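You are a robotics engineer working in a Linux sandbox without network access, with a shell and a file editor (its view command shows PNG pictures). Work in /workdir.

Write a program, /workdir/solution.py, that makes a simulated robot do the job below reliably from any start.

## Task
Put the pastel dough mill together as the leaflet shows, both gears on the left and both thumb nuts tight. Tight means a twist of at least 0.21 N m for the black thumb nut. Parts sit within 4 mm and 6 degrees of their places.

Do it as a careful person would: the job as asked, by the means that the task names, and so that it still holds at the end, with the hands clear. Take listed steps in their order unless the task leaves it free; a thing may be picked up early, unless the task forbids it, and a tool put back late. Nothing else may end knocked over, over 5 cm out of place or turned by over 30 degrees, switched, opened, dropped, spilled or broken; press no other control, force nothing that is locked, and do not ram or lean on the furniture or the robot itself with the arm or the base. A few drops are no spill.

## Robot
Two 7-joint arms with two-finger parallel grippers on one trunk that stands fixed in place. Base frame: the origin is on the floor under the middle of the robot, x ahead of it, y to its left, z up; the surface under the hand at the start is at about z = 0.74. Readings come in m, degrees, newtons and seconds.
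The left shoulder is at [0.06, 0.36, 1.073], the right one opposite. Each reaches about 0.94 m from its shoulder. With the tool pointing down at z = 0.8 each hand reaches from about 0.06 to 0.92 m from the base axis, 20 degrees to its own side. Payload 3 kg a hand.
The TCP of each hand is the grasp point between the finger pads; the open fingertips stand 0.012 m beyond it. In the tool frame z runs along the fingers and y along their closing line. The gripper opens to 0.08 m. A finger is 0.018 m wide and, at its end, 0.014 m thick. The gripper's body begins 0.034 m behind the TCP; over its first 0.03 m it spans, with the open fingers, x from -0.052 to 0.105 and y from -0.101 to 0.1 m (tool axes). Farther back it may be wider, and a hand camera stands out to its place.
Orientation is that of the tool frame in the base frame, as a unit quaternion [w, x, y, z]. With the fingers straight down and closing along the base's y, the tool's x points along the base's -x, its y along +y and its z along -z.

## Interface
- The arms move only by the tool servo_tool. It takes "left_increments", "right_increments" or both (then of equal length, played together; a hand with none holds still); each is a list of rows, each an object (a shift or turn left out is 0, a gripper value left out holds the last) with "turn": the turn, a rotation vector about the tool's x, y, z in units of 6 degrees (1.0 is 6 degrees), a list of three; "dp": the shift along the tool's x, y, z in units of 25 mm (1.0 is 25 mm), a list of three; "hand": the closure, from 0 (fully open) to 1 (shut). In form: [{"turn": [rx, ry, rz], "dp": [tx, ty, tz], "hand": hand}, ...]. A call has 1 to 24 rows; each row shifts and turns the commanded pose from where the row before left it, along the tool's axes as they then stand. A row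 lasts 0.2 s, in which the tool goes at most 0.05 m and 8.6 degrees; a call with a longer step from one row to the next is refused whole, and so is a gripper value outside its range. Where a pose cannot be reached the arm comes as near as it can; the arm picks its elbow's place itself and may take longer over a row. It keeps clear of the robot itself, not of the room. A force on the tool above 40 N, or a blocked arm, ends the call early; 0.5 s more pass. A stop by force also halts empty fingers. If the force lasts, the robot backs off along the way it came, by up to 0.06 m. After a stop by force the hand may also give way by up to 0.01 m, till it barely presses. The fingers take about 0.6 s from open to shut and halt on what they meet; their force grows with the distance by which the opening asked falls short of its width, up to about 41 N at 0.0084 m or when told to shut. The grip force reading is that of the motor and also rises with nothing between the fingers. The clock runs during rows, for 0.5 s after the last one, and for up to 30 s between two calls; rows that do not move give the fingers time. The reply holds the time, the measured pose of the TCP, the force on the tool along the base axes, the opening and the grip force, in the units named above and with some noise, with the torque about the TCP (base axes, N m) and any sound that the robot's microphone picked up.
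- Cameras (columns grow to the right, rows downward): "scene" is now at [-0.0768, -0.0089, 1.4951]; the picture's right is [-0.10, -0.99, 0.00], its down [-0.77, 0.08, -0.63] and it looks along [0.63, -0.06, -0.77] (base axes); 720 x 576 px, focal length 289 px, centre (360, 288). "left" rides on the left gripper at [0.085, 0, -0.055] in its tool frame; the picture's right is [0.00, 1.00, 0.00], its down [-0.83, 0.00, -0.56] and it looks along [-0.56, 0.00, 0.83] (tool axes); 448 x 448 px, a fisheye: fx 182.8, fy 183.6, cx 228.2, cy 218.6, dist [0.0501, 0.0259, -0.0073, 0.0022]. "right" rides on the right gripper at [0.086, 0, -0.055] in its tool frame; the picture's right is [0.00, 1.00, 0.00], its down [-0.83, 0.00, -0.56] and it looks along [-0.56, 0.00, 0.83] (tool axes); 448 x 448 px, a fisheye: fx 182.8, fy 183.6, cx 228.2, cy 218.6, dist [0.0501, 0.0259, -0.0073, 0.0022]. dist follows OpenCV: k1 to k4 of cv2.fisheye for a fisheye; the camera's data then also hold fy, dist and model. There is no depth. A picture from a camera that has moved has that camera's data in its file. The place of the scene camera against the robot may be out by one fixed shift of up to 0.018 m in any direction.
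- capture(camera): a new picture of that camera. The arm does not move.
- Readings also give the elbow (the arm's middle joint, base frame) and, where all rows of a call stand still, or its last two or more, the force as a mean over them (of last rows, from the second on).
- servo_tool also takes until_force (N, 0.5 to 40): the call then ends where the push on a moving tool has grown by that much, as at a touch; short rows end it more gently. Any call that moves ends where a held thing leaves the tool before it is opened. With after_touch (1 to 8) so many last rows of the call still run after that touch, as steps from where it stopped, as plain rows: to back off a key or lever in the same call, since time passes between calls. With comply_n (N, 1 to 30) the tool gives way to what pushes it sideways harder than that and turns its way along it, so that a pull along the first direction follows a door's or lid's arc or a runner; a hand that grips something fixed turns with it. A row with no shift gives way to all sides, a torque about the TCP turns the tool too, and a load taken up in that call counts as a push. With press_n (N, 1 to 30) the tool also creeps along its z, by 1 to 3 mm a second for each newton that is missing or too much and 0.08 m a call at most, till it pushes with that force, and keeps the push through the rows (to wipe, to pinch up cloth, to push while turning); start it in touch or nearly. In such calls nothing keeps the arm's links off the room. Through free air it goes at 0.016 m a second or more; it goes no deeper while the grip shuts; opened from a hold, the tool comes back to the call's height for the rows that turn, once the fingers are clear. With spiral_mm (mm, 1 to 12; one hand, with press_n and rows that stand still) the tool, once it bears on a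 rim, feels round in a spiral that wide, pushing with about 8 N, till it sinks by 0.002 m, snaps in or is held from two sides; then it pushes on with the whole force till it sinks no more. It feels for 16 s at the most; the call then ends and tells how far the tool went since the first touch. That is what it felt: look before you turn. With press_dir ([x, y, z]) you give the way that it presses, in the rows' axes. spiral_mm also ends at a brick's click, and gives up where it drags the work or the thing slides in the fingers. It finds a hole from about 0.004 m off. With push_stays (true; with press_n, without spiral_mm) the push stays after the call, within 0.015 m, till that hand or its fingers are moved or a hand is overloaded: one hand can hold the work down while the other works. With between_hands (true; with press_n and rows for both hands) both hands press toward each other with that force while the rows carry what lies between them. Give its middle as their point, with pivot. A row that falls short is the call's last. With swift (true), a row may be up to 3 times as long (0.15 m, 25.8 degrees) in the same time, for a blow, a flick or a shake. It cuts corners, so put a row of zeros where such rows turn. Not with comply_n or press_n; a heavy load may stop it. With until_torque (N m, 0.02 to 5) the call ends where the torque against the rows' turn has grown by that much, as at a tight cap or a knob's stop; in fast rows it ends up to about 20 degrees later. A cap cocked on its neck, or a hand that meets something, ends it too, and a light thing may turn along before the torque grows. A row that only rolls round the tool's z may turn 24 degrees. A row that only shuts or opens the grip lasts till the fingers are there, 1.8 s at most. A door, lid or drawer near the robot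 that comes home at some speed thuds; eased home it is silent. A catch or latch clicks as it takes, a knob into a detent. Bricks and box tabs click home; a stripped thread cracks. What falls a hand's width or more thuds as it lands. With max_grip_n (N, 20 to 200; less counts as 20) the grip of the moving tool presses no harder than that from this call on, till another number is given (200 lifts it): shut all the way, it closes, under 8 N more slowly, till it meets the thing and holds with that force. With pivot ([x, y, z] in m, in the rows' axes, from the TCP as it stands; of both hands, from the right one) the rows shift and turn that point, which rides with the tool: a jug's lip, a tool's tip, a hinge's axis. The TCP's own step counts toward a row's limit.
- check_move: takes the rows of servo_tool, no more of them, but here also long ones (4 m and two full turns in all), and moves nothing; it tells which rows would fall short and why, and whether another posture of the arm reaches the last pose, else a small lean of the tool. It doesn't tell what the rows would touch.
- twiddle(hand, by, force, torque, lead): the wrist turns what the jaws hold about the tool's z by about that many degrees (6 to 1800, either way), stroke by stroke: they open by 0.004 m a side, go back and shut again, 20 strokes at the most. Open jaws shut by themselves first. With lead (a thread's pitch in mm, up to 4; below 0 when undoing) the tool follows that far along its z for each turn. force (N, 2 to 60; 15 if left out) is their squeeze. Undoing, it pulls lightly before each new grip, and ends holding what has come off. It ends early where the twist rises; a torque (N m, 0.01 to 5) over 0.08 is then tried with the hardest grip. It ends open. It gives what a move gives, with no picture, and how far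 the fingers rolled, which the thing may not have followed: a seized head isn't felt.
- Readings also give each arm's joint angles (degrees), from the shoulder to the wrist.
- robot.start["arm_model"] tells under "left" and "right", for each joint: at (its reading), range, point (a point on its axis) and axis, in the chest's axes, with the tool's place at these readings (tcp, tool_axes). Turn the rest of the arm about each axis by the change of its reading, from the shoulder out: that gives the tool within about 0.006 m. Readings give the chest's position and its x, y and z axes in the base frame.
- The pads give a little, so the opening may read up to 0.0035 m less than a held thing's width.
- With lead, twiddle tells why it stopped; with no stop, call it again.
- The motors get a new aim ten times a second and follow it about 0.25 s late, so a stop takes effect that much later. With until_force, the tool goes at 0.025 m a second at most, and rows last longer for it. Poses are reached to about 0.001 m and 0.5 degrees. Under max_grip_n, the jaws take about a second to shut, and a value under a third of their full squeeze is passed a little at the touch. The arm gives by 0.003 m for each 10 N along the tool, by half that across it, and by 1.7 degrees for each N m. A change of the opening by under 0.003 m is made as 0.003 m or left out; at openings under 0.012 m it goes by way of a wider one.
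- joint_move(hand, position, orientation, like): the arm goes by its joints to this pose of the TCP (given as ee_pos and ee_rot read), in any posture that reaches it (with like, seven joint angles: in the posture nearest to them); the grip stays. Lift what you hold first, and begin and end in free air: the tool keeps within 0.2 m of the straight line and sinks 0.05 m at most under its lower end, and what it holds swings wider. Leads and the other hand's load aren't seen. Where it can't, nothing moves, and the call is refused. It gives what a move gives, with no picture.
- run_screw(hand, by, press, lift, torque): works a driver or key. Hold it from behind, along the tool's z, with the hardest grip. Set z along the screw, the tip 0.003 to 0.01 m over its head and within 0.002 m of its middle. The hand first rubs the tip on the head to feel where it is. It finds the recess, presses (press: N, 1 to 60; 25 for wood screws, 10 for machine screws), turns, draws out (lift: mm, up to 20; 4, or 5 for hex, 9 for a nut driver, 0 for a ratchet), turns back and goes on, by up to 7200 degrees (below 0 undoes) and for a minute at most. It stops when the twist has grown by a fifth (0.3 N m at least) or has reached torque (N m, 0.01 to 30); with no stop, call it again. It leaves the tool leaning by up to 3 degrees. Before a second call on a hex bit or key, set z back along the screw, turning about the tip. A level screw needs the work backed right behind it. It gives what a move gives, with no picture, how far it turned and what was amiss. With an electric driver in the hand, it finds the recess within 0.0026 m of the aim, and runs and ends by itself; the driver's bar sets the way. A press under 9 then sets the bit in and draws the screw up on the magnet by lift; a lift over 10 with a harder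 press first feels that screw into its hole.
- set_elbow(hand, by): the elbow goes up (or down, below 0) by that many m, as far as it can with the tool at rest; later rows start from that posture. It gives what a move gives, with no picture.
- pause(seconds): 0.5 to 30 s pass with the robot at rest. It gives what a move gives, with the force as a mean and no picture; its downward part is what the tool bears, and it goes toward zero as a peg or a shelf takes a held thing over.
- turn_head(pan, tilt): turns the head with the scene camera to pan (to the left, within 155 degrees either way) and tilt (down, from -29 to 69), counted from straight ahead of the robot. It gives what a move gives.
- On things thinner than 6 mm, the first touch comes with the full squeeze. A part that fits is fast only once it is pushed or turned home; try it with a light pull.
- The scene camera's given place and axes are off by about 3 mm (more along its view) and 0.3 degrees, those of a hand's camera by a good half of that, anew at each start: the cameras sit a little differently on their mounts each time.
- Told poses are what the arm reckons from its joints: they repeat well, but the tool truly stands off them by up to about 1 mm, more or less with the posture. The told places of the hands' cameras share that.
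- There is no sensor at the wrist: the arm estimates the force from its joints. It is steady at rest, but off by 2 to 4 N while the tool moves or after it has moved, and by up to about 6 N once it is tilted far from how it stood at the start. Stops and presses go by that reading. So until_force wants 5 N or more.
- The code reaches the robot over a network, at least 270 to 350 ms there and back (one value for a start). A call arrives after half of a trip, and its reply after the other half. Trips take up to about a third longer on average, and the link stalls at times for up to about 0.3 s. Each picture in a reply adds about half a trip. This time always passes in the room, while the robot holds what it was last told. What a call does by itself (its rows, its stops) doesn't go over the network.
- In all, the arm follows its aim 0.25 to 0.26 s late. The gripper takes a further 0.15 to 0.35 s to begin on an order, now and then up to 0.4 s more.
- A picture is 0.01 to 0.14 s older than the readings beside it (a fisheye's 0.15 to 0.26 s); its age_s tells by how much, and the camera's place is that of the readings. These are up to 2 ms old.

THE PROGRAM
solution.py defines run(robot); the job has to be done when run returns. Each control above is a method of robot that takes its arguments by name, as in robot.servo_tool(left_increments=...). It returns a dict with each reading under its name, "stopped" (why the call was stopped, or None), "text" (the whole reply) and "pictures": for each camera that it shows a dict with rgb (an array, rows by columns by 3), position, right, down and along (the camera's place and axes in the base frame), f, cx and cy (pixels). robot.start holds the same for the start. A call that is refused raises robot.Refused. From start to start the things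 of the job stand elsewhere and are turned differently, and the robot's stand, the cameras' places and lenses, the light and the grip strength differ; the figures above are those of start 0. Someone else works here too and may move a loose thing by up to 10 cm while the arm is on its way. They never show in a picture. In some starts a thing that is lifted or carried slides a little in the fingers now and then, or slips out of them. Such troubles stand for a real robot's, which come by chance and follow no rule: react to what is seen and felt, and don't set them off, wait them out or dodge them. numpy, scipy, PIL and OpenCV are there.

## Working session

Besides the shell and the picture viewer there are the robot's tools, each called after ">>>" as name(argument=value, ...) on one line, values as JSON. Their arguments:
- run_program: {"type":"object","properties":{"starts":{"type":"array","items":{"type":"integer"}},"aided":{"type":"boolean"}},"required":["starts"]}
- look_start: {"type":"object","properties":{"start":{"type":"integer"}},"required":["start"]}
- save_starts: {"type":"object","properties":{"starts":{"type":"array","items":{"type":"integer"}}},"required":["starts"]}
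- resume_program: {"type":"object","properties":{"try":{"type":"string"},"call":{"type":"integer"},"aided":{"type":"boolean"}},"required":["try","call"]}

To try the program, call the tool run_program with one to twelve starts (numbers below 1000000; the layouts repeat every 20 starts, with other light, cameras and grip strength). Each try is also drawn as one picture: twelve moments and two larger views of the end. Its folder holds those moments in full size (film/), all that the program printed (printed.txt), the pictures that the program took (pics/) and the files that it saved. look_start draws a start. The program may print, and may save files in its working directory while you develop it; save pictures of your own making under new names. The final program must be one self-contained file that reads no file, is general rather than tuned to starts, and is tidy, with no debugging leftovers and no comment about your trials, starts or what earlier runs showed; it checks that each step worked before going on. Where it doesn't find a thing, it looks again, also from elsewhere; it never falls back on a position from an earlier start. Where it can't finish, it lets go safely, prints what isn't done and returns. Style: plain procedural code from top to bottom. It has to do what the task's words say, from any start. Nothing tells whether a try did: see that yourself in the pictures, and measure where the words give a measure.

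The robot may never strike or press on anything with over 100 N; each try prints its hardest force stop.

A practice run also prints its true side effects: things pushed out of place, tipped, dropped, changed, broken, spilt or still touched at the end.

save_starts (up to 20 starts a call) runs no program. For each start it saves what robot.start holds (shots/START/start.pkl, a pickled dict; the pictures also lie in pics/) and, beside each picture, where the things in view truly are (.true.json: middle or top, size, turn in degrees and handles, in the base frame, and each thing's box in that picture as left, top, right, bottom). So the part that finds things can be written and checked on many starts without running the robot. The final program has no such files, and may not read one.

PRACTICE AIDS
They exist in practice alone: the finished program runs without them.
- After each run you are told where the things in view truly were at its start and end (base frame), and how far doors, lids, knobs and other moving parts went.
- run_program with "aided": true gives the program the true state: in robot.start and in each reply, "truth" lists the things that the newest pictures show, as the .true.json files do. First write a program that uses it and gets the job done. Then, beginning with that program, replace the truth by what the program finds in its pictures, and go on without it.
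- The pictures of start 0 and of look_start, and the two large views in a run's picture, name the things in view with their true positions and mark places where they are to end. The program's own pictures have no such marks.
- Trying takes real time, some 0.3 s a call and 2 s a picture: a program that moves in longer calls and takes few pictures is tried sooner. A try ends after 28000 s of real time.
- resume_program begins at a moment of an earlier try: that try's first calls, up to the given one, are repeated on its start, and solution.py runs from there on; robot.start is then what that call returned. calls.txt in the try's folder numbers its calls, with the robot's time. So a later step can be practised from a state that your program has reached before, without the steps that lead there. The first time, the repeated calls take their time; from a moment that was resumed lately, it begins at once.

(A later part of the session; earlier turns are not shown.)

```bash
cd /workdir; cat src/f_stock.py src/g_grasps.py
```

```text
# ---------------------------------------------------------------- keeping track of things

STOCK = ['top plate', 'hand wheel roller', 'plain roller', 'roller rest', 'flour pan'] + [
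    kind for kind in ('thumb nut', 'top bearing', 'bottom bearing', 'spacer block') for _ in range(2)]
FIXTURES = ('frame', 'leaflet', 'plate rest', 'roller rest')
LOOKOUTS = (('left', 420, 300), ('left', 680, 300), ('left', 680, 0),
            ('right', 680, -300), ('right', 420, -300), ('right', 420, 0))


def new_thing(kind, pose=None):
    return SimpleNamespace(kind=kind, pose=pose, seated=False, moves=0)


def without(things, thing):
    return [other for other in things if other is not thing]


def all_of(kind):
    """The things of a kind that lie about."""
    return [thing for thing in S.things if thing.kind == kind and not thing.seated]


def gap(thing, other):
    a, b = (carry(each.pose, cloud(each.kind, 12.0))[:, :2] for each in (thing, other))
    return norm(a[:, None] - b).min()


def pass_mark(kind):
    return {'frame': 0.56, 'thumb nut': 0.5, 'top bearing': 0.5, 'bottom bearing': 0.5}.get(kind, 0.42)


def survey(yaw):
    """Views of the whole table."""
    return [look_from(hand, shift(x, y, 310) @ turn(-yaw * SIDE[hand] * Z) @ DOWN) for hand, x, y in LOOKOUTS]


def nearer_hand(place):
    return min(SIDE, key=lambda hand: abs(polar(hand, shift(*place) @ DOWN)[0] - 540))


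def look_round(hand, place, height):
    """Views of a place from three sides."""
    radius, bearing = polar(hand, shift(*place) @ DOWN)[:2]
    rolls = np.array([110, 0, -110]) * np.copysign(1, polar(hand, tool(hand))[2])
    return [look_from(hand, from_polar(hand, np.clip(radius, 400, 720), bearing, roll, height)) for roll in rolls]


def table_spots():
    spots = grid((600, 0), (500, 800), 4)
    return spots[on_table(spots, 12)]


def find_leaflet(views):
    """Gives how well the best guess for the leaflet behind the frame agrees with the views, and that guess."""
    views, spots = among(views, [S.frame]), table_spots()
    poses = guesses('leaflet', views, spots[spots[:, 0] > S.frame.pose[0, 3]], False, 3)
    return max([(0, None)] + [(colour_merit('leaflet', views, T), T) for T in poses], key=lambda guess: guess[0])


def find_workplace():
    """Finds the table, the frame and the leaflet, and checks the hand cameras against the frame. Gives the views."""
    views, frame = [], S.frame
    for yaw in (0, 70):
        views += survey(yaw)
        S.table = find_table(views)
        near = [blank_surroundings(view) for view in views]
        mark, frame.pose = best_match('frame', guesses('frame', near, grid((550, 0), 220, 5), False, 3), near)
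        merit, leaflet = find_leaflet(views) if mark > pass_mark('frame') else (0, None)
        if merit > 0.8:
            break
    if mark <= pass_mark('frame'):
        raise Setback('the frame is nowhere to be seen')
    S.things = [frame] + [new_thing('leaflet', leaflet)] * bool(merit > 0.5)
    for hand in ('right', 'left'):
        for x, y, z, yaw in ((-30, 0, 230, 0), (0, 10, 190, -100), (10, -20, 210, 60)):
            views.append(look_from(hand, frame.pose @ shift(x, y * SIDE[hand], z) @ turn(yaw * SIDE[hand] * Z) @ DOWN))
    frame.pose = fit('frame', frame.pose, views, FLAT, (8, 6, 4, 3, 2))
    frame.pose = fit('frame', frame.pose, views, FLAT, (8, 6, 4, 3, 2, 2, 1.5, 1.5, 1.5), mounts=True)
    return views


def in_sight(thing, views):
    points = carry(thing.pose, np.vstack(list(marks(thing.kind).values())))
    sights = [(view['free'], *project(view, points)) for view in views]
    return any(np.mean(distance < np.minimum(lookup(free, pixels), 330)) > 0.8 for free, pixels, distance in sights)


def lose(thing):
    S.things = without(S.things, thing)
    S.missing.append(thing)


def recheck(views, target=None):
    """Fits the target and the loose things in sight anew. Those that are no longer there go missing."""
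    all_there = True
    for thing in S.things:
        if thing.seated or thing.kind in FIXTURES or not (thing is target or in_sight(thing, views)):
            continue
        between = among(views, without(S.things, thing))
        if thing is target or in_sight(thing, between):
            centre = carry(thing.pose, middle(thing.kind))
            yaws = (0, 36, -36, 72, -72) if thing.kind in BLOCKS else (0,)
            mark, pose = best_match(thing.kind, [spun(thing.pose, centre, yaw) for yaw in yaws], between)
            if mark > pass_mark(thing.kind):
                thing.pose = pose
            else:
                lose(thing)
                all_there = False
    return all_there


def search(views):
    """Looks for the missing things in these views."""
    views = among([blank_surroundings(view) for view in views], S.things)
    spots = table_spots()
    spots = spots[height_map(all_of('leaflet'), 8)[map_cells(spots)] == 0]
    if S.mishap:
        tops = spots + height_map(S.things, 0)[map_cells(spots)][:, None] * Z
        spots = np.vstack([spots, tops[tops[:, 2] > 0]])
    for thing in sorted(S.missing, key=lambda thing: STOCK.index(thing.kind)):
        poses = guesses(thing.kind, views, spots, S.mishap, 3) + [thing.pose] * (thing.pose is not None)
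        mark, pose = best_match(thing.kind, poses, views)
        if mark > pass_mark(thing.kind):
            found = [new_thing(thing.kind, pose)]
            if thing.kind == 'top plate' and abs(pose[2, 3] - 14) < 2 and not all_of('plate rest'):
                found.append(new_thing('plate rest', shift(z=-14) @ pose))
            S.missing, S.things, views = without(S.missing, thing), S.things + found, among(views, found)


def take_stock():
    """Looks for the missing things: round where they were last, then all over the table."""
    for thing in S.missing:
        if thing.pose is not None and any(thing is other for other in S.missing):
            place = carry(thing.pose, middle(thing.kind))
            views = look_round(nearer_hand(place), place, 190)
            recheck(views)
            search(views)
    for yaw in (70, 0):
        if any(thing.kind not in FIXTURES for thing in S.missing):
            views = survey(yaw)
            recheck(views)
            search(views)


# ---------------------------------------------------------------- choosing a grasp

# For each part: its width in the fingers, heights of the grasp over its foot, shifts toward the hand's camera.
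FITTING_HOLDS = {
    'flour pan': (56, (20,), (14, 20, 26)),
    'bottom bearing': (21, (19,), (0,)),
    'spacer block': (21, (37,), (0,)),
    'top bearing': (14, (38, 40.5), (0,)),
    'plain roller': (40, (0, 4), range(-26, 51, 8)),
    'hand wheel roller': (40, (0, 4), range(-26, 51, 8)),
    'top plate': (58, (5, 14), (0, -10, 10, -20, 20)),
    'thumb nut': (31, (23,), (0,)),
}


def suits(kind, grasp, width):
    """Whether the hand, at this pose in a part's frame, meets the part with its pads alone."""
    points = carry(inv(grasp), cloud(kind, 2.0))
    return not inside(PALM + WRIST, points - 3 * Z).any() and not inside(fingers(width + 2), points - 1.5 * Z).any()


@lru_cache(None)
def fitting_holds(kind):
    """Grasps from above with which a part can go into the frame: (cost, tool pose in the part's frame, width)."""
    width, heights, shifts = FITTING_HOLDS[kind]
    leans = (0,) if kind == 'thumb nut' else (0, -8, 8, -16, 16, -24, 24)
    yaws = range(0, 360, 30 if kind == 'top bearing' else 180)
    holds = [(abs(lean) / 8 + abs(x) / 20 + (z - heights[0]) / 6 + (yaw % 180 > 0),
              shift(z=z) @ turn(yaw * Z) @ DOWN @ shift(x) @ turn(lean * Y), width)
             for z, x, lean, yaw in product(heights, shifts, leans, yaws)]
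    return [hold for hold in holds if suits(kind, *hold[1:])]


def pinches(kind):
    """Where the fingers can close on a part: (cost, a pose in the part's frame with y along their line, width)."""
    centre = shift(z={'top bearing': 11, 'thumb nut': 18.5}.get(kind, middle(kind)[2]))
    if kind in BLOCKS:
        found = [(0, centre, 21), (1, centre @ turn(90 * Z), 36), (1, centre @ turn(90 * X), 2 * middle(kind)[2])]
        stem = [(2, shift(z=34) @ turn(yaw * Z), 14) for yaw in range(0, 180, 30)]
        return found[:2] + stem if kind == 'top bearing' else found
    reach = {'top plate': 80, 'thumb nut': 0}.get(kind, 40)
    found = [(abs(x) / 20, shift(x) @ centre, FITTING_HOLDS[kind][0]) for x in range(-reach, reach + 1, 20)]
    if kind == 'flour pan':
        found += [(4, shift(54.2 * s, 0, 15) @ turn(90 * Z), 1.5) for s in (-1, 1)]
        found += [(4, shift(0, 22 * s, 11) @ turn(90 * X), 22) for s in (-1, 1)]
    return found


@lru_cache(None)
def moving_holds(kind):
    """Grasps from all sides, for standing a part up or for taking it to a better place."""
    leans = range(-32, 33, 8) if kind in ROLLERS + ('top plate',) else range(0, 360, 8)
    holds = []
    for (cost, pinch, width), flip, lean, back in product(pinches(kind), (0, 180), leans, (0, 4, 8, 11)):
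        grasp = pinch @ turn(flip * Z) @ DOWN @ turn(lean * Y) @ shift(z=-back)
        for cost_down, _, _ in ways_down(kind, inv(grasp))[:1] if suits(kind, grasp, width) else ():
            holds.append((cost + cost_down + back / 8, grasp, width))
    return holds


def stances(part):
    """Poses that all describe the part as it lies, each with a cost."""
    T = part.pose
    if part.kind in ROLLERS:
        level = T @ turn(-np.degrees(np.arctan2(T[2, 1], T[2, 2])) * X)
        return [(abs(roll) / 12, level @ turn(roll * X)) for roll in (0, -8, 8, -16, 16, -24, 24)]
    if part.kind == 'thumb nut' and abs(T[2, 2]) < 0.95:
        T = T @ turn(np.degrees(np.arctan2(T[2, 1], T[2, 0])) * Z)
        return [(0, T), (0, T @ turn(180 * Z))]
    return [(0, T @ A) for A in alike(part.kind)]


def way_in(T):
    """The way back from a grasp: as nearly straight up as the fingers allow."""
    way = Z - T[2, 1] * T[:3, 1]
    return way / norm(way)


def can_grasp(heights, hand, T, width):
    return all(headroom(heights, arm_points(hand, shift(*back * way_in(T)) @ T, width)) > 1.2 for back in (0, 20, 50))


def drop_at(heights, hand, T, width):
    """How far above the pose T the hand has to let go."""
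    return max(0, 2 - headroom(heights, arm_points(hand, T, width + 8)))


def ways_down(kind, grip):
    """The ways to let go of a part so held: (cost, its pose in the fingers, its pose at rest). Upright costs least."""
    found = []
    turns = alike(kind)[::6] if kind == 'thumb nut' else alike(kind)
    for lying, A, tip in product(ways_to_lie(kind, True), turns, (0, -6, 6, -12, 12)):
        at_rest = shift(*-carry(lying @ A, middle(kind))[:2]) @ lying @ A
        pose = turn(tip * (at_rest @ inv(grip))[:3, 1]) @ at_rest
        if (pose @ inv(grip))[2, 2] < -0.55:
            pose = resting(kind, pose)
            if carry(pose @ inv(grip), hand_points(50))[:, 2].min() > 1:
                found.append((10 * (1 - lying[2, 2]) + abs(tip) / 6, pose, at_rest))
    return sorted(found, key=lambda way: way[0])


def grasps(part, holds, skew=0):
    """The grasps among holds that an arm could make on the part as it lies. With a skew, the fingers come down
    that many degrees off square, and turn the part as they shut. Where the hand has bumped twice, it goes no more."""
    found, places = [], {hand: tool(hand)[:2, 3] for hand in SIDE}
    for (stance_cost, pose), (hold_cost, grasp, width) in product(stances(part), holds):
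        T = pose @ grasp
        if T[2, 2] > -0.55 or abs(T[2, 1]) > 0.5:
            continue
        if skew:
            T = spun(T, T[:3, 3], skew)
            grasp = inv(pose) @ T
        bumps = sum(norm(B[:3, 3] - T[:3, 3]) < 8 and abs(B[:3, 1] @ T[:3, 1]) > 0.97 for B in S.bumps)
        for hand in SIDE:
            effort = strain(hand, T) + bumps * MOST_STRAIN / 2
            if effort < MOST_STRAIN:
                cost = hold_cost + stance_cost + effort + norm(places[hand] - T[:2, 3]) / 1500 + 3 * (1 + T[2, 2])
                found.append(SimpleNamespace(cost=cost, hand=hand, pose=pose, grasp=grasp, width=width, skew=skew, then=[]))
    return found


def first_workable(part, plans):
    """The cheapest plan that leaves the hand room round the part and that the arm can carry out."""
    tight, wide = (height_map(without(S.things, part), margin) for margin in (3, 9))
    roomy = []
    for plan in sorted(plans, key=lambda plan: plan.cost):
        T = plan.pose @ plan.grasp
        for heights, play, cost in ((wide, 10, 0), (tight, 8, 1.5), (tight, 4, 3))[:2 if plan.skew else 3]:
            if len(roomy) < 60 and can_grasp(heights, plan.hand, T, min(80, plan.width + 2 * play)):
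                plan.opening, plan.cost = min(80, plan.width + 2 * play), plan.cost + cost
                roomy.append(plan)
                break
    for plan in sorted(roomy, key=lambda plan: plan.cost)[:20]:
        T = plan.pose @ plan.grasp
        park(OTHER[plan.hand])
        if within_reach(plan.hand, [shift(z=150) @ T, T, shift(z=150) @ T] + plan.then):
            return plan
    return None


def plan_fitting(part, step):
    """A grasp with which the part can go straight to its seat."""
    tight, wide = (height_map(without(S.things, part), margin) for margin in (2, 6))
    drops, plans = {}, []
    for plan in grasps(part, fitting_holds(part.kind)):
        T, key = S.frame.pose @ step.seat @ shift(z=step.thread) @ plan.grasp, (plan.hand, id(plan.grasp))
        if key not in drops:
            drops[key] = [drop_at(heights, plan.hand, T, plan.width) for heights in (tight, wide)]
        drop, wary_drop = drops[key]
        if drop < step.slack - 1 and strain(plan.hand, T) < MOST_STRAIN:
            plan.cost += strain(plan.hand, T) + 2 * (wary_drop > step.slack)
            plan.then = [shift(z=max(drop, 190 - T[2, 3])) @ T, shift(z=drop) @ T]
            plans.append(plan)
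    return first_workable(part, plans)


def plan_moving(part):
    """A grasp with which the part can be set down elsewhere, as nearly upright as may be."""
    for skew in (0, 12, -12) if extent(part.kind) > 100 else (0, 12, -12, 24, -24):
        plan = first_workable(part, grasps(part, moving_holds(part.kind), skew))
        if plan:
            return plan
    return None
```

```bash
cd /workdir; cat src/h_handling.py
```

```text
# ---------------------------------------------------------------- handling the parts

NUT_TORQUE, NUT_PITCH = 0.3, 1.25
PROBES = [(0, 0), (0, 0), (1.2, 0), (-1.2, 0), (0, 1), (0, -1), (2.4, 0), (-2.4, 0),
          (1.2, 1.2), (-1.2, -1.2), (1.2, -1.2), (-1.2, 1.2), (3.6, 0), (-3.6, 0)]


def pick_up(part, plan):
    """Looks at the part from its side and again just before the hand goes down, and takes it."""
    hand, part.pose = plan.hand, plan.pose
    T = part.pose @ plan.grasp
    views = [look_from(hand, T @ turn(np.copysign(90, polar(hand, T)[2]) * Z))]
    set_opening(hand, plan.opening)
    views.append(look_from(hand, shift(*80 * way_in(T)) @ T))
    if not recheck(views, part):
        raise Setback('not everything lies where it was seen')
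    T = part.pose @ plan.grasp
    if not can_grasp(height_map(without(S.things, part), 2), hand, T, plan.opening):
        raise Setback('the hand has no room at the %s' % part.kind)
    for back, stride in ((50, 5), (12, 5), (4, 4), (0, 2)):
        if not ease(hand, shift(*back * way_in(T)) @ T, stride):
            S.bumps.append(T)
            lose(part)
            raise Setback('the hand touched something on its way to the %s' % part.kind)
    shut = set_opening(hand, 0)
    views = among([look(hand)], without(S.things, part))
    T = views[0]['tool']
    squared = spun(part.pose, T[:3, 3], plan.skew)
    centred = T @ shift(y=-carry(inv(T) @ squared, plan.grasp[:3, 3])[1]) @ inv(T) @ squared
    pose = fit(part.kind, centred, views, (0.01, 0.5, 1, 0.01, 0.01, 3), about=T)
    if not shut or abs(opening(hand) - plan.width) > 4 or grade(part.kind, pose, views) < 0.25:
        lose(part)
        raise Setback('the fingers did not get the %s as planned' % part.kind)
    part.hand, part.width, part.grip = hand, opening(hand), inv(T) @ pose
    S.things, S.held = without(S.things, part), part


def check_grip(view):
    """Brings the grip up to date where the held part has slid down or turned between the pads."""
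    part, views, T = S.held, among([view], S.things), view['tool']
    about = T @ turn(np.degrees(np.arctan2(-T[2, 0], -T[2, 2])) * Y)
    slid = sweep(part.kind, T @ part.grip, views, (0, 0, 7, 0, 0, 0), about)
    slid = fit(part.kind, slid, views, (0.01, 0.3, 3, 0.01, 0.01, 1), about=about)
    turned = sweep(part.kind, slid, views, (7, 0, 7, 0, min(28, 2100 / extent(part.kind)), 0), about)
    turned = fit(part.kind, turned, views, (3, 0.3, 3, 0.1, 5, 1), about=about)
    scores = [grade(part.kind, pose, views) for pose in (T @ part.grip, slid, turned)]
    best = np.argmax(scores - np.array([0, 0.03, 0.12]))
    part.grip = inv(T) @ (T @ part.grip, slid, turned)[best]
    if best == 2 and extent(part.kind) < 100:
        raise Setback('the %s has turned in the fingers' % part.kind)


def let_go(pose):
    """Opens the fingers a little; the part is then expected at this pose."""
    part, S.held = S.held, None
    part.pose = pose
    S.things.append(part)
    set_opening(part.hand, part.width + 8)


def set_aside():
    """Sets the held part down on a free spot, upright if it can, and turned so that it is easy to take again."""
    part, hand = S.held, S.held.hand
    spots = grid((600, 0), (400, 600), 20)
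    spots = spots[on_table(spots, 50 + extent(part.kind) / 2)]
    near, far, room = (height_map(S.things, margin) for margin in (8, 30, 135))
    spots = spots[near[map_cells(spots)] == 0]
    costs = 4.0 * (room[map_cells(spots)] > 0) + 4 * (room[map_cells(spots)] > 47)
    costs += np.abs(norm(spots[:, :2] - tool(hand)[:2, 3]) - 100) / 50
    costs += np.abs(norm(spots[:, :2] - (60, 360 * SIDE[hand])) - 560) / 70
    for _, lying, at_rest in ways_down(part.kind, part.grip)[:4]:
        options = []
        for k, yaw in product(np.argsort(costs)[:400], range(0, 360, 30)):
            place = shift(*spots[k]) @ turn(yaw * Z)
            pose = place @ lying
            T = pose @ inv(part.grip)
            if (len(options) < 80 and strain(hand, T) < 2
                    and not far[map_cells(carry(pose, cloud(part.kind, 4.0)))].any()
                    and headroom(near, arm_points(hand, T, part.width + 8)) > 0.5):
                askew = angle(pose[:3, 0], -Y) if part.kind in ROLLERS else abs(polar(hand, T)[2] + 45 * SIDE[hand])
                options.append((costs[k] + strain(hand, T) + askew / 22, place, T))
        for _, place, T in sorted(options, key=lambda option: option[0])[:12]:
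            if within_reach(hand, [shift(z=100) @ T, T]):
                travel(hand, T)
                if ease(hand, shift(z=5) @ T):
                    ease(hand, shift(z=-2) @ T, 1.5)
                return let_go(place @ at_rest)
    raise Setback('there is no free spot for the %s' % part.kind)


def aim_at_seat(step, views):
    """Takes a new view of the frame and the held part, and gives the pose of the seat as the camera sees it."""
    part = S.held
    view = look(part.hand)
    check_grip(view)
    seated = [thing for thing in S.things if thing.seated]
    views += among([view], seated + [new_thing(part.kind, view['tool'] @ part.grip)])
    frame = fit('frame', S.frame.pose, views[-2:], (2, 2, 1, 0.1, 0.1, 0.5), about=S.frame.pose @ step.seat)
    return frame @ step.seat


def lower_into(step):
    """Lowers the held part into its seat, feeling for the way in if it meets a rim. Gives the pose of the seat."""
    part, hand, views = S.held, S.held.hand, []
    heights = height_map(S.things, 2)
    travel(hand, S.frame.pose @ step.seat @ inv(part.grip))
    for probe in [None] + PROBES:
        seat = aim_at_seat(step, views)
        goal = seat @ shift(z=step.thread) @ inv(part.grip)
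        drop = drop_at(heights, hand, S.frame.pose @ step.seat @ inv(seat) @ goal, part.width)
        askew = norm(part.grip[:2, 2]) > 0.06 or norm(part.grip[:2, 3]) > 2.5 or part.grip[2, 3] > 29
        if drop > step.slack or (askew and part.kind == 'thumb nut'):
            raise Setback('the %s has slid too far in the fingers' % part.kind)
        if probe is None:
            if not (ease(hand, shift(z=tool(hand)[2, 3] - goal[2, 3]) @ goal) and ease(hand, shift(z=step.entry + 10) @ goal)):
                raise Setback('the %s touched something above its seat' % part.kind)
            continue
        goal = shift(*seat[:3, :3] @ np.r_[probe, 0]) @ goal
        end = drop or -4
        stages = [(step.entry + 6, 5), (step.entry + 3, 3), (max(step.entry - 6, end), 1)]
        stages += [(end + 8, 5), (end, 2)] if step.entry - 6 > end else []
        all(ease(hand, shift(z=height) @ goal, stride) for height, stride in stages)
        if tool(hand)[2, 3] - goal[2, 3] < step.slack:
            return seat
        follow(hand, line(tool(hand), shift(z=goal[2, 3] + step.entry + 10 - tool(hand)[2, 3]) @ tool(hand), 6, 2))
    raise Setback('the %s does not go into its seat' % part.kind)


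def round_nut(hand, seat, roll):
    """The tool pose in which the fingers stand round a nut on its stud."""
    return from_polar(hand, *polar(hand, seat @ DOWN)[:2], roll, 164)


def tighten(nut, seat):
    """Turns a nut down on its stud till it is tight, taking it afresh for each spell of turning."""
    hand = nut.hand
    if norm(tool(hand)[:3, 3] - seat[:3, 3]) > 45:
        look_from(hand, round_nut(hand, seat, 0))
        set_opening(hand, 48)
        if not ease(hand, round_nut(hand, seat, 0)):
            raise Setback('the hand touched something on its way to the thumb nut')
    for _ in range(6):
        stopped = call('twiddle', hand=hand, by=1800, force=15, torque=NUT_TORQUE, lead=NUT_PITCH)['stopped']
        ease(hand, round_nut(hand, seat, polar(hand, tool(hand))[2]))
        views = among([look(hand)], without(S.things, nut))
        pose = sweep(nut.kind, seat @ shift(z=3.5), views, (0, 0, 7, 0, 0, 0))
        nut.pose = fit(nut.kind, pose, views, (0.05, 0.05, 3, 0.1, 0.1, 0.1))
        if grade(nut.kind, nut.pose, views) < 0.3:
            lose(nut)
            S.mishap = True
            raise Setback('the thumb nut has left its stud')
        if 'torque asked for' in (stopped or ''):
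            return
    raise Setback('the thumb nut does not come tight')


def check_seat(part, seat):
    """Looks at a part from all round to see that it sits in its seat."""
    views = among(look_round(part.hand, seat[:3, 3], 170), without(S.things, part))
    aside = sweep(part.kind, seat, views, (4, 0, 4, 0, 4, 0), seat @ shift(*middle(part.kind)))
    poses = [fit(part.kind, pose, views, (3, 3, 3, 1, 1, 2)) for pose in (seat, aside)]
    scores = [grade(part.kind, pose, views) for pose in poses]
    part.pose = poses[int(scores[1] > scores[0] + 0.04)]
    if max(scores) < 0.45:
        lose(part)
        S.mishap = True
        raise Setback('the %s is not in its seat' % part.kind)
    if apart(part.kind, part.pose, seat) > 4:
        raise Setback('the %s sits askew' % part.kind)
    part.pose, part.seated = seat, True


def make_room(parts):
    """Sets one of these parts down in a better way, or else takes a loose thing out of the hand's way."""
    loose = [thing for thing in S.things if not thing.seated and thing.kind not in FIXTURES + (parts[0].kind,)]
    near = [thing for thing in loose if min(gap(thing, other) for other in parts + [S.frame]) < 90]
    near.sort(key=lambda thing: (thing.moves, -carry(thing.pose, cloud(thing.kind, 4.0))[:, 2].max()))
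    for thing in sorted(parts + near, key=lambda thing: thing.moves // 3):
        plan = plan_moving(thing)
        if plan:
            thing.moves += 1
            pick_up(thing, plan)
            return set_aside()
    for part in parts:
        lose(part)
    raise Setback('no %s can be got hold of' % parts[0].kind)


def fit_part(step):
    """One go at a step. Tells whether it is done; if not, room has been made for the next go."""
    seat = S.frame.pose @ step.seat
    parts = all_of(step.kind)
    if not parts:
        raise Setback('no %s is to be seen' % step.kind)
    parts.sort(key=lambda part: norm((part.pose - seat)[:3, 3]))
    parts = [part for part in parts if norm((part.pose - seat)[:2, 3]) < 15] or parts
    for part in parts:
        if apart(part.kind, part.pose, seat @ shift(z=step.thread / 2)) < 4 + step.thread / 2:
            part.hand = nearer_hand(seat[:3, 3])
        else:
            plan = plan_fitting(part, step)
            if not plan:
                continue
            pick_up(part, plan)
            seat = lower_into(step)
            let_go(seat @ shift(z=step.thread))
        if step.thread:
            tighten(part, seat)
        check_seat(part, S.frame.pose @ step.seat)
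        return True
    make_room(parts)
    return False


def raise_hands():
    for hand in SIDE:
        if tool(hand)[2, 3] < 200:
            if S.shut.get(hand):
                set_opening(hand, opening(hand) + 8)
            follow(hand, line(tool(hand), shift(z=200 - tool(hand)[2, 3]) @ tool(hand), 20, 2))


def recover():
    """Frees the hands after a setback and finds out where things are."""
    if S.held:
        set_aside()
    raise_hands()
    take_stock()
```

```bash
cd /workdir; cat src/i_job.py; cat dev/log.py
```

```text
# ---------------------------------------------------------------- the job

def step(kind, x, y, z, yaw, entry, slack, thread=0.0):
    """A part's seat in the frame, how high above it the way gets narrow, how high above it the part may be let go,
    and how far it has to be screwed down."""
    return SimpleNamespace(kind=kind, seat=shift(x, y, z) @ turn(yaw * Z), entry=entry, slack=slack, thread=thread)


STEPS = [
    step('flour pan', 0, 0, 8, -90, 3, 2),
    step('bottom bearing', 0, 75, 40, 0, 88, 73),
    step('bottom bearing', 0, -75, 40, 0, 88, 73),
    step('hand wheel roller', 0, 0, 62, -90, 7, 4),
    step('spacer block', 0, 75, 62, 0, 66, 51),
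    step('spacer block', 0, -75, 62, 0, 66, 51),
    step('plain roller', 0, 0, 104, -90, 7, 4),
    step('top bearing', 0, 75, 104, 0, 24, 9),
    step('top bearing', 0, -75, 104, 0, 24, 9),
    step('top plate', 0, 0, 128, -90, 19, 3),
    step('thumb nut', -22, 75, 136, 0, 0, 3.5, 7.5),
    step('thumb nut', 22, -75, 136, 0, 0, 3.5, 7.5),
]


def report(setback):
    print('At %.0f s, %s.' % (S.read['clock'], setback))


def do_step(step):
    """Has several goes at a step. Tells whether it is done."""
    shaken, S.barred, S.bumps = bool(S.missing), [], []
    for _ in range(15):
        try:
            if shaken:
                recover()
            shaken = False
            if fit_part(step):
                return True
        except Setback as setback:
            report(setback)
            shaken = True
    return False


def wind_up():
    """Sets down what is held, at worst on what lies under it, and takes both hands clear."""
    for attempt in range(4):
        try:
            if S.held and attempt < 2:
                set_aside()
            elif S.held:
                hand = S.held.hand
                ease(hand, resting(S.held.kind, tool(hand) @ S.held.grip) @ inv(S.held.grip), 3)
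                let_go(tool(hand) @ S.held.grip)
            raise_hands()
            for hand in SIDE:
                park(hand)
            return
        except Setback as setback:
            report(setback)


def run(robot):
    S.robot, S.read, S.held, S.mishap = robot, dict(robot.start), None, False
    S.frame, S.things, S.missing = new_thing('frame'), [], [new_thing(kind) for kind in STOCK]
    S.rays, S.table_tone, S.shut, S.barred, S.bumps = {}, {}, {}, [], []
    S.mount = {hand: inv(tool(hand)) @ told_pose(robot.start['pictures'][hand]) for hand in SIDE}
    to_do = list(STEPS)
    try:
        search(find_workplace())
        while to_do and do_step(to_do[0]):
            to_do.pop(0)
    except Setback as setback:
        report(setback)
    wind_up()
    print('Not done: ' + ', '.join(step.kind for step in to_do) if to_do else 'The mill is together.')


# ---- development only: logs every reply
import pickle as _pk, time as _tm
_run = run
def run(robot):
    f = open('log.pkl', 'wb')
    def strip(r):
        r = dict(r); r['pictures'] = {c: {k: v for k, v in p.items() if k != 'rgb'} for c, p in (r.get('pictures') or {}).items()}
        return r
    _pk.dump(('start', {}, strip(robot.start)), f)
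    class W:
        start = robot.start; Refused = robot.Refused
        def __getattr__(s, n):
            def g(**kw):
                try: r = getattr(robot, n)(**kw)
                except robot.Refused as e:
                    _pk.dump((n, kw, str(e)), f); f.flush(); raise
                _pk.dump((n, kw, strip(r)), f); f.flush(); return r
            return g
    t0, c0 = _tm.time(), _tm.process_time()
    try: _run(W())
    finally: print('real %.0f cpu %.0f' % (_tm.time() - t0, _tm.process_time() - c0))
```

```bash
cd /workdir; cat dev/r3.py; cat dev/replay.py; cat dev/calls.py dev/tr.py dev/pick.py; cat /tmp/t66.py; cat runs/017_start67/printed.txt
```

```text
"""story of a run: dev/r3.py dir t0 t1 [picture calls]"""
exec(open('/workdir/dev/replay.py').read())
d=sys.argv[1]; own(d); a,b=at(d,float(sys.argv[2])),at(d,float(sys.argv[3])); want=[int(x) for x in sys.argv[4:]]; ims=[]
def say(*x):
    if R.i>=a: print(R.i,*x)
def plan(r,part,*k):
    if r: say('plan',part.kind,r.hand,'cost %.1f'%r.cost,'lean %.0f'%angle(-Z,(r.pose@r.grasp)[:3,2]),'grasp',r.grasp[:3,3].round(),'direct' if r.then else 'move',desc(part.pose))
wrap('first_workable',plan)
g0=[0]
def cg(r,view):
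    p=S.held; c=shift(*carry(g0[0],middle(p.kind))); dd=six(inv(c)@p.grip@inv(g0[0])@c)
    if np.abs(dd).max()>0: say('slide',p.kind,dd)
wrap('check_grip',cg,lambda v: g0.__setitem__(0,S.held.grip.copy()))
wrap('lose',lambda r,t: say('lose',t.kind,desc(t.pose)))
def bm(r,kind,poses,views):
    if r[0]<0.55: say('  match',kind,'%.2f'%r[0],'' if r[1] is None else desc(r[1]))
wrap('best_match',bm)
def lk(v,hand):
    if R.i in want:
        it=[(t.kind,t.pose) for t in S.things if t.kind!='leaflet']+([(S.held.kind,v['tool']@S.held.grip)] if S.held else [])
        im=overlay(v,[],size=560) if os.environ.get('RAW') else overlay(v,it,size=560); cv2.putText(im,str(R.i),(2,14),0,0.5,(0,255,255),1); ims.append(im)
wrap('look',lk)
def ez(r,hand,goal,*k):
    if not r: say('  stop',hand,'miss',(tool(hand)-goal)[:3,3].round(1),S.read[hand+'_wrist_force'],'at',(inv(S.frame.pose)@tool(hand))[:3,3].round(1))
wrap('ease',ez)
_p=print
def print(*x):
    if R.i>=a: _p(*x)
replay(d,b)
if ims: tile(ims,3,'viz/a.png')
"""replay(dir, hooks): runs the code that made a log against its logged replies"""
exec(open('/workdir/dev/off.py').read())
class Done(BaseException): pass
class Fake:
    class Refused(Exception): pass
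    def __init__(s,d,stop=None):
        s.L,s.P=withpics(d); s.start=s.L[0][2]; s.i=0; s.stop=stop
    def __getattr__(s,n):
        def g(**kw):
            s.i+=1
            if s.i>=len(s.L) or (s.stop and s.i>=s.stop): raise Done('end')
            m,k,r=s.L[s.i]
            if m!=n: raise Done('diverged at %d: %s vs logged %s'%(s.i,n,m))
            if isinstance(r,str): raise s.Refused(r)
            if s.i in s.P:
                h=k['camera']; r=dict(r,pictures={h:dict(r['pictures'][h],rgb=cv2.imread(s.P[s.i])[...,::-1])})
            return r
        return g
def wrap(name,after=None,before=None):
    f=globals()[name]
    def g(*a,**k):
        if before: before(*a,**k)
        r=f(*a,**k)
        if after: after(r,*a,**k)
        return r
    globals()[name]=g
def replay(d,stop=None):
    global R
    R=Fake(d,stop)
    try: run(R)
    except Done as e: print(e)
def own(d):
    exec(open(d+'/solution.py').read().split('# ---- development only')[0],globals())
def six(T): return np.r_[T[:3,3],turn_of(T)].round(1)
def quiet(d,stop=None):
    import io,contextlib
    with contextlib.redirect_stdout(io.StringIO()): replay(d,stop)
def at(d,t):
    for i,(n,k,r) in enumerate(readlog(d)):
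        if not isinstance(r,str) and r.get('clock',0)>=t: return i
exec(open('/workdir/dev/off.py').read())
L=readlog(sys.argv[1]); a,b=int(sys.argv[2]),int(sys.argv[3]); rd={}
for i,(n,kw,r) in enumerate(L):
    if isinstance(r,str):
        print(i,n,'REFUSED',r[:150]); continue
    rd.update(r)
    if a<=i<b:
        h=kw.get('camera') or kw.get('hand') or next((k.split('_')[0] for k in kw if k.endswith('increments')),'left')
        T=toolT(rd,h); rows=kw.get(h+'_increments',[])
        print(i,n[:5],h[0],len(rows),'g' if 'until_force' in kw else '',rd.get('clock'),T[:3,3].round(1),'yaw%.1f'%np.degrees(np.arctan2(-T[1,0],-T[0,0])),'ln%.1f'%angle(-Z,T[:3,2]),'w%.1f'%(rd[h+'_width']*1000),rd[h+'_wrist_force'],(r.get('stopped') or '')[20:75],r['text'][:70] if n=='check_move' else '')
"""truth changes of a thing: dev/tr.py dir name i0 i1"""
exec(open('/workdir/dev/off.py').read())
L=readlog(sys.argv[1]); last=None
for i,(n,k,r) in enumerate(L):
    if int(sys.argv[3])<=i<int(sys.argv[4]) and not isinstance(r,str) and r.get('truth') and n=='capture':
        now=[((np.array(t['centre'])*1000-TABLE).round().tolist(),t['yaw'],t.get('tilt')) for t in r['truth'] if sys.argv[2] in t['name']]
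        if now!=last and now: print(i,r.get('clock',''),*now)
        last=now
"""collects the views of every pick_up with the truth: dev/pick.py out dirs"""
exec(open('/workdir/dev/replay.py').read())
out=[]
for d in sys.argv[2:]:
    own(d); got=[]
    def lk(v,hand): v['truth']=R.L[R.i][2].get('truth'); v['call']=R.i; got.append(v)
    wrap('look',lk)
    def b(part,plan): got.clear(); b.pose=plan.pose.copy()
    def pu(r,part,plan):
        k=part.kind
        tr=[truepose(t)[1] for v in got[:2] for t in v['truth'] or [] if truepose(t)[0]==k and (t.get('tilt',0)==0 or 'wheel' in k)]
        if not tr: return
        T=min([A@B for A in tr for B in alike(k)],key=lambda T:norm(T[:3,3]-part.pose[:3,3])+norm(turn_of(inv(T)@part.pose))/5)
        held=got[2]['tool']@part.grip
        print(d[-7:],R.i,part.hand[0],k[:9],'fit-true',six(inv(T)@part.pose),'held-true',six(inv(T)@held),'cam',(inv(T)@got[2]['tool'])[:2,0].round(),flush=True)
        if k=='flour pan': out.append(dict(d=d,views=[{a:v[a] for a in('hand','lens','tool','rgb','free','colours','call')} for v in got],T=T,fit=part.pose,held=held,mount=dict(S.mount),first=b.pose))
    wrap('pick_up',pu,b)
    quiet(d) if 0 else replay(d)
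pickle.dump(out,open(sys.argv[1],'wb'))
__name__='x'
exec(open('/workdir/dev/t7.py').read())
F=setup(6); p=[t for t in S.things if t.kind=='bottom bearing' and t.pose[0,3]>700][0]; p.pose=shift(831.3,11,0)@turn(-128*Z)
H=height_map(without(S.things,p),3); rows=[]
JP=joint_points
for skew in (0,12,-12,24,-24):
  for c,g,w in moving_holds(p.kind):
    for A in alike(p.kind):
        T=spun(p.pose@A@g,p.pose[:3,3],skew)
        if T[2,2]>-0.55 or abs(T[2,1])>0.5: continue
        for h in SIDE:
            st=strain(h,T)
            if st<14:
                hr=[]
                for play in (0,30):
                    joint_points=lambda x: JP(play); hr.append(headroom(H,arm_points(h,T,w+16)[-len(JP(play)):]))
                rows.append((round(hr[0]),round(hr[1]),round(st,1),h,skew,round(angle(-Z,T[:3,2])),polar(h,T@shift(z=-207))[:3].round().tolist(),round(headroom(H,carry(T,hand_points(w+16)))),round(c,1),round(T[2,3])))
rows=[r for r in rows if r[7]>1]
for lim in (5,7,10,14):
    print(lim); 
    for r in sorted([r for r in rows if r[2]<lim],key=lambda r:-r[0]-r[1])[:5]: print('  ',*r)
At 187 s, the bottom bearing slipped out of the fingers.
At 372 s, the bottom bearing slipped out of the fingers.
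At 903 s, the top bearing does not go into its seat.
At 1064 s, the top bearing does not go into its seat.
At 1132 s, the top bearing has turned in the fingers.
At 1294 s, the top plate slipped out of the fingers.
At 1626 s, the thumb nut has turned in the fingers.
The mill is together.
real 1865 cpu 104
```

```bash
cd /workdir; python3 dev/r3.py runs/017_start67 760 810 344 350 353 356
```

```text
339 plan top bearing right cost 0.3 lean 0 grasp [ 0.  0. 38.] direct [422.1 219.3   0.4] yaw 129.9 up [0. 0. 1.]
359   stop right miss [ 0.1 -0.   6. ] [0.1, 0.3, 1.6] at [ -0.3  74.9 167. ]
end
```

View /workdir/viz/a.png

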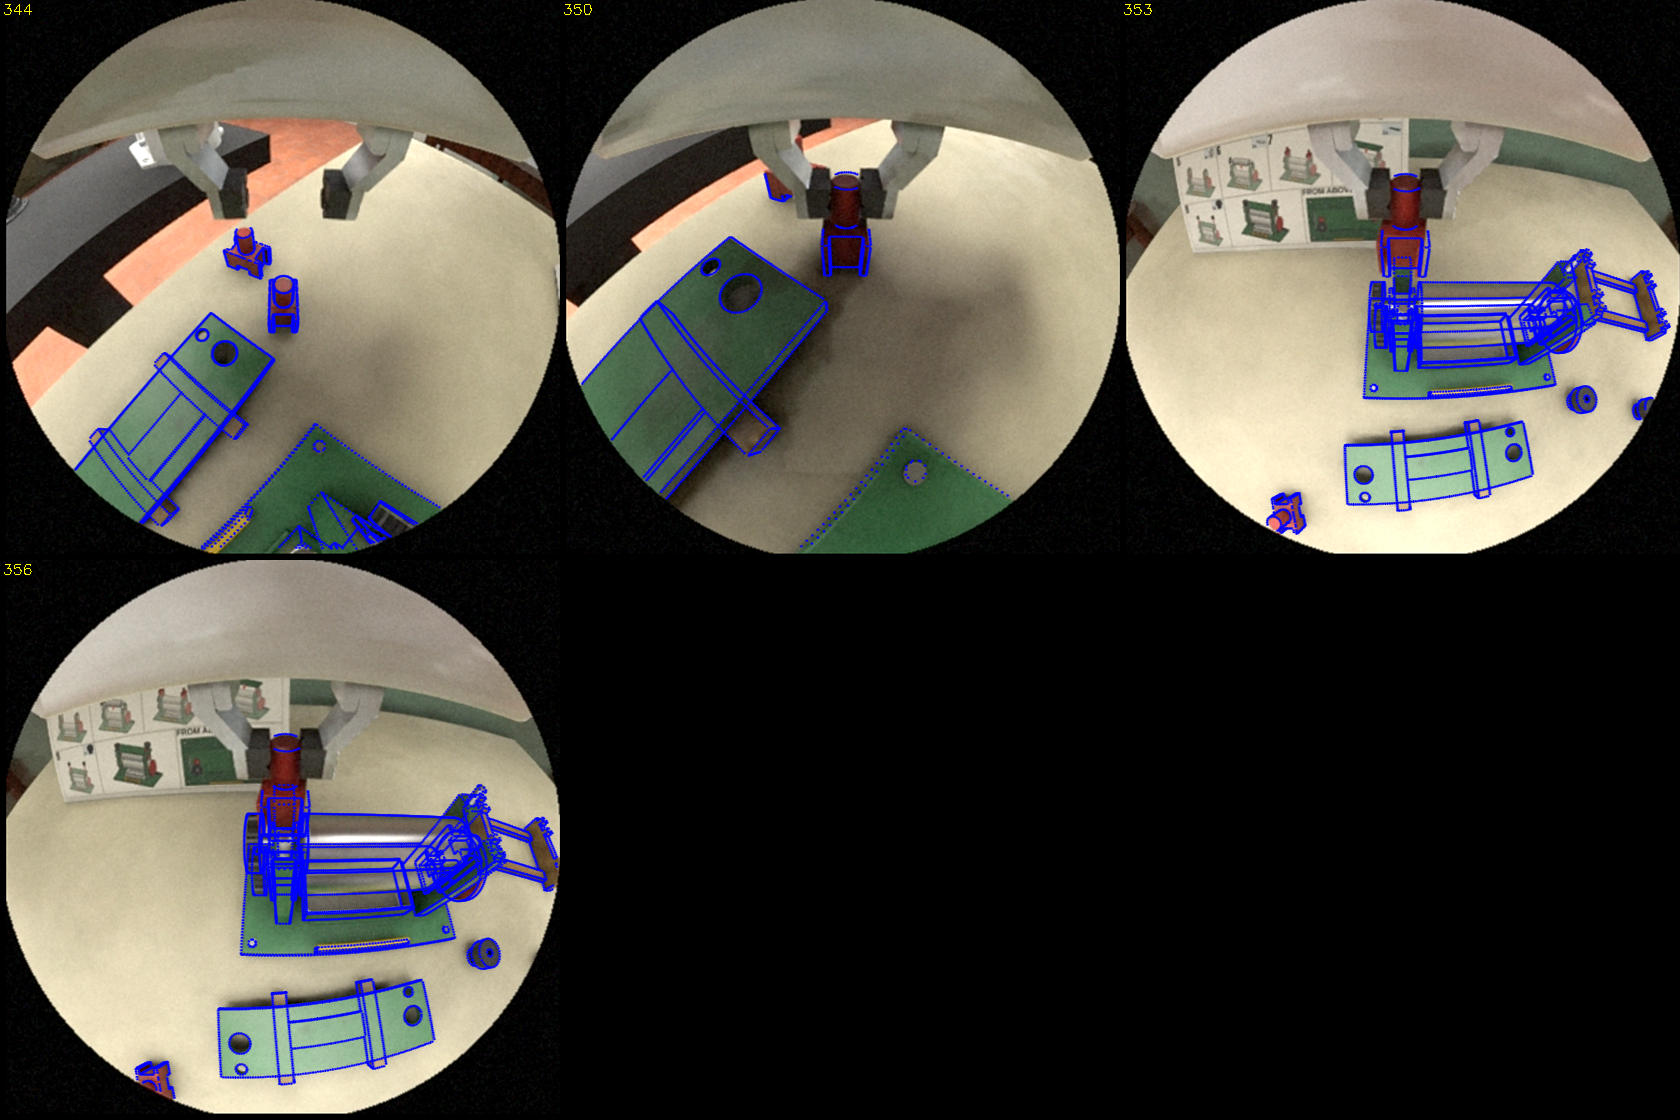

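```bash
cd /workdir; python3 dev/calls.py runs/017_start67 338 362;  python3 dev/tr.py runs/017_start67 'top bearing' 330 470; cat dev/off.py
```

```text
338 captu r 0  763.1 [558.8  50.7 170.1] yaw-25.5 ln0.1 w47.2 [-0.5, 2.0, 0.8]  
339 check r 8  763.1 [558.8  50.7 170.1] yaw-25.5 ln0.1 w47.2 [-0.5, 2.0, 0.8]  every row is in reach
340 servo r 13  768.5 [421.4 219.3  98.3] yaw39.9 ln0.4 w47.2 [0.2, -0.9, 0.6]  
341 captu r 0  768.5 [421.4 219.3  98.3] yaw39.9 ln0.4 w47.2 [0.2, -0.9, 0.6]  
342 servo r 1  770.6 [421.4 219.3  98.3] yaw39.9 ln0.4 w34.2 [0.3, -0.9, 0.7]  
343 servo r 16  774.8 [422.5 219.2 117.9] yaw129.9 ln0.3 w34.2 [-1.7, -0.2, 0.7]  
344 captu r 0  774.8 [422.5 219.2 117.9] yaw129.9 ln0.3 w34.2 [-1.7, -0.2, 0.7]  
345 servo r 6 g 778.5 [421.7 219.2  88.3] yaw129.9 ln0.3 w34.2 [-0.7, 0.5, 1.1]  
346 servo r 8 g 780.9 [420.9 219.4  49.8] yaw130.5 ln0.1 w34.2 [0.9, -0.1, 1.7]  
347 servo r 2 g 782.2 [422.4 219.6  41.5] yaw130.3 ln0.2 w34.2 [0.2, -0.1, 1.7]  
348 servo r 2 g 783.5 [421.5 218.6  37.9] yaw130.3 ln0.1 w34.2 [0.9, 0.1, 1.3]  
349 servo r 1  785.0 [421.9 218.9  38.4] yaw130.3 ln0.2 w12.8 [0.5, 0.3, 1.1]  
350 captu r 0  785.0 [421.9 218.9  38.4] yaw130.3 ln0.2 w12.8 [0.5, 0.3, 1.1]  
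351 servo r 24  791.4 [554.4 127.6 211.6] yaw2.9 ln0.4 w13.2 [-1.3, 0.4, -0.5]  
352 servo r 4  793.1 [557.6 125.  211.4] yaw-0.0 ln0.4 w13.2 [0.3, 0.4, -0.9]  
353 captu r 0  793.1 [557.6 125.  211.4] yaw-0.0 ln0.4 w13.2 [0.3, 0.4, -0.9]  
354 servo r 1 g 794.9 [557.7 125.1 211.5] yaw0.0 ln0.6 w13.2 [0.1, 0.2, -0.9]  
355 servo r 7 g 797.2 [557.4 125.1 177.1] yaw0.0 ln0.3 w13.2 [-0.9, 0.0, 0.2]  
356 captu r 0  797.2 [557.4 125.1 177.1] yaw0.0 ln0.3 w13.2 [-0.9, 0.0, 0.2]  
357 servo r 1 g 799.1 [557.5 124.9 171.7] yaw0.0 ln0.6 w13.2 [-0.1, 1.6, 0.5]  
358 servo r 1 g 800.2 [557.5 124.9 169.6] yaw-0.0 ln0.4 w13.2 [-0.7, 1.9, 1.1]  
359 servo r 9 g 803.0 [557.7 125.1 166.6] yaw-0.0 ln0.2 w13.2 [0.1, 0.3, 1.6] ght hand): the force on the tool changed by as much as  
360 servo r 2  804.4 [557.8 125.1 176.5] yaw-0.0 ln0.2 w13.2 [-0.4, 0.6, -0.6]  
361 captu r 0  804.4 [557.8 125.1 176.5] yaw-0.0 ln0.2 w13.2 [-0.4, 0.6, -0.6]  
334  ([365.0, 237.0, 21.0], 103.0, 0) ([422.0, 219.0, 21.0], -140.0, 0)
350  ([365.0, 237.0, 21.0], 103.0, 0) ([422.0, 219.0, 22.0], -140.0, 0)
353  ([365.0, 237.0, 21.0], 103.0, 0) ([558.0, 125.0, 194.0], 82.0, 0)
356  ([365.0, 237.0, 21.0], 103.0, 0) ([557.0, 125.0, 160.0], 82.0, 0)
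361  ([365.0, 237.0, 21.0], 103.0, 0) ([558.0, 125.0, 159.0], 82.0, 0)
366  ([365.0, 237.0, 21.0], 103.0, 0) ([557.0, 125.0, 159.0], 82.0, 0)
371  ([365.0, 237.0, 21.0], 103.0, 0) ([559.0, 124.0, 159.0], 82.0, 0)
376  ([365.0, 237.0, 21.0], 103.0, 0) ([557.0, 125.0, 160.0], 83.0, 1)
381  ([365.0, 237.0, 21.0], 103.0, 0) ([557.0, 126.0, 160.0], 82.0, 2)
386  ([365.0, 237.0, 21.0], 103.0, 0) ([557.0, 124.0, 160.0], 81.0, 2)
391  ([365.0, 237.0, 21.0], 103.0, 0) ([560.0, 125.0, 159.0], 81.0, 1)
396  ([365.0, 237.0, 21.0], 103.0, 0) ([555.0, 125.0, 160.0], 81.0, 2)
401  ([365.0, 237.0, 21.0], 103.0, 0) ([559.0, 127.0, 159.0], 81.0, 2)
406  ([365.0, 237.0, 21.0], 103.0, 0) ([556.0, 124.0, 159.0], 81.0, 1)
411  ([365.0, 237.0, 21.0], 103.0, 0) ([558.0, 124.0, 159.0], 81.0, 1)
417  ([365.0, 237.0, 21.0], 103.0, 0) ([555.0, 126.0, 162.0], 83.0, 8)
423  ([365.0, 237.0, 21.0], 103.0, 0) ([558.0, 126.0, 162.0], 84.0, 17)
439  ([365.0, 237.0, 21.0], 103.0, 0) ([450.0, 255.0, 21.0], -130.0, 0)
448  ([365.0, 237.0, 21.0], 103.0, 0) ([450.0, 256.0, 22.0], -130.0, 1)
451  ([365.0, 237.0, 21.0], 103.0, 0) ([557.0, 125.0, 193.0], 98.0, 0)
454  ([365.0, 237.0, 21.0], 103.0, 0) ([559.0, 124.0, 159.0], 98.0, 0)
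459  ([365.0, 237.0, 21.0], 103.0, 0) ([558.0, 126.0, 159.0], 98.0, 0)
464  ([365.0, 237.0, 21.0], 103.0, 0) ([558.0, 125.0, 159.0], 98.0, 0)
469  ([365.0, 237.0, 21.0], 103.0, 0) ([560.0, 125.0, 159.0], 98.0, 0)
import os
os.environ['OMP_NUM_THREADS']=os.environ['OPENBLAS_NUM_THREADS']='1'
"""offline helpers"""
import sys,pickle,json,glob,os,time
_src=''.join(open(f).read() for f in sorted(glob.glob('/workdir/src/[a-y]_*.py')))
_fn='/tmp/sol%d.py'%(len(_src)); open(_fn,'w').write(_src)
exec(compile(_src,_fn,'exec'))
np.set_printoptions(precision=2,suppress=True,linewidth=200)
def reset():
    S.rays={}; S.table_tone={}; S.mount={h:np.eye(4) for h in('left','right')}; S.things=[]; S.table=None; S.barred=[]; S.bumps=[]; S.shut={}
reset()
def toolT(r,h):
    q=r[h+'_ee_rot']; T=shift(*(np.array(r[h+'_ee_pos'])*1000-TABLE)); T[:3,:3]=Rotation.from_quat([*q[1:],q[0]]).as_matrix(); return T
def oldview(path,h):
    d=pickle.load(open(path,'rb')); return make_view(h,d['pic'],toolT(d['r'],h),d['r'][h+'_width']*1000)
def truepose(t):
    k=t['name']; c=np.array(t['centre'])*1000-TABLE; y=t['yaw']
    if k in('bottom bearing','spacer block','top bearing'): return k,shift(c[0],c[1],0)@turn((y+90)*Z)
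    if k=='black thumb nut': return 'thumb nut',shift(c[0],c[1],0)
    if k=='top plate': return k,shift(c[0],c[1],14)@turn(y*Z)
    if k=='wooden rest': return 'plate rest',shift(c[0],c[1],0)@turn(y*Z)
    if k=='plain roller': return k,shift(*c)@turn(y*Z)@shift(6.5)
    if k=='hand wheel roller': return k,shift(*c)@turn(y*Z)@turn(-t['tilt']*Y)@shift(-17)
    if k=='leaflet': return k,shift(c[0],c[1],0)@turn(y*Z)@shift(0,-97,5)@turn(61*X)
    return k,shift(c[0],c[1],0)@turn(y*Z)
def tile(ims,nc,out):
    ims=list(ims)
    while len(ims)%nc: ims.append(ims[0]*0)
    cv2.imwrite(out,np.vstack([np.hstack(ims[i:i+nc]) for i in range(0,len(ims),nc)]))
def overlay(v,items,crop=None,size=448):
    im=np.clip(255*(v['lens']['rgb'][...,::-1]/220.)**0.8,0,255).astype(np.uint8)
    c,h=np.array([228.,218]),224
    if crop is not None:
        p,d=project(v,crop[0][None].astype(float)); c=p[0]; h=max(12,crop[1]*183/d[0])
    s=size/2/h; A=np.array([[-s,0,size/2+s*c[0]],[0,-s,size/2+s*c[1]]])
    im=cv2.warpAffine(im,A,(size,size),flags=cv2.INTER_CUBIC)
    for k,T in items:
        for p in edge_points(v,k,T)[1]@A[:,:2].T+A[:,2]: cv2.circle(im,(int(p[0]*16),int(p[1]*16)),10,(255,0,0),-1,cv2.LINE_AA,4)
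    return im
def cmap(v):
    pal=np.array([[0,200,0],[0,0,255],[0,220,255],[255,0,255],[255,255,255],[30,100,170]],np.float32)
    return np.clip(np.nan_to_num(v['colours'][...,:6])@pal*(v['free']>50)[...,None],0,255).astype(np.uint8)[::-1,::-1]
def desc(T): return f"{T[:3,3].round(1)} yaw {np.degrees(np.arctan2(T[1,0],T[0,0])):.1f} up {T[2,:3].round(2)}"
def readlog(d):
    L=[]; f=open(d+'/log.pkl','rb')
    while True:
        try: L.append(pickle.load(f))
        except Exception: return L
def withpics(d):
    """log entries with rgb filled in lazily: returns log and dict index->png path"""
    L=readlog(d); files=sorted(glob.glob(d+'/pics/*.png'),key=lambda p:int(os.path.basename(p).split('_')[0])); files=[p for p in files if not os.path.basename(p).startswith('000')]
    idx=[i for i,(n,kw,r) in enumerate(L) if i and not isinstance(r,str) and r.get('pictures')]
    return L,dict(zip(idx,files))
def logviews(d,only=None):
    L,P=withpics(d); rd={}; out=[]; S.mount={h:inv(toolT(L[0][2],h))@told_pose(L[0][2]['pictures'][h]) for h in SIDE}
    for i,(n,kw,r) in enumerate(L):
        if isinstance(r,str): continue
        rd.update(r)
        if i in P and (only is None or not out or i in only):
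            h=kw['camera']; pic=dict(r['pictures'][h],rgb=cv2.imread(P[i])[...,::-1])
            v=make_view(h,pic,toolT(rd,h),rd[h+'_width']*1000); v['truth']=r.get('truth'); v['call']=i; out.append(v)
    return out
def alltruth(V):
    seen={}
    for v in V:
        for t in v['truth'] or []:
            k,T=truepose(t)
            if not any(k==a and norm(T[:3,3]-B[:3,3])<8 for a,B in seen.values()): seen[len(seen)]=(k,T)
    return list(seen.values())
```

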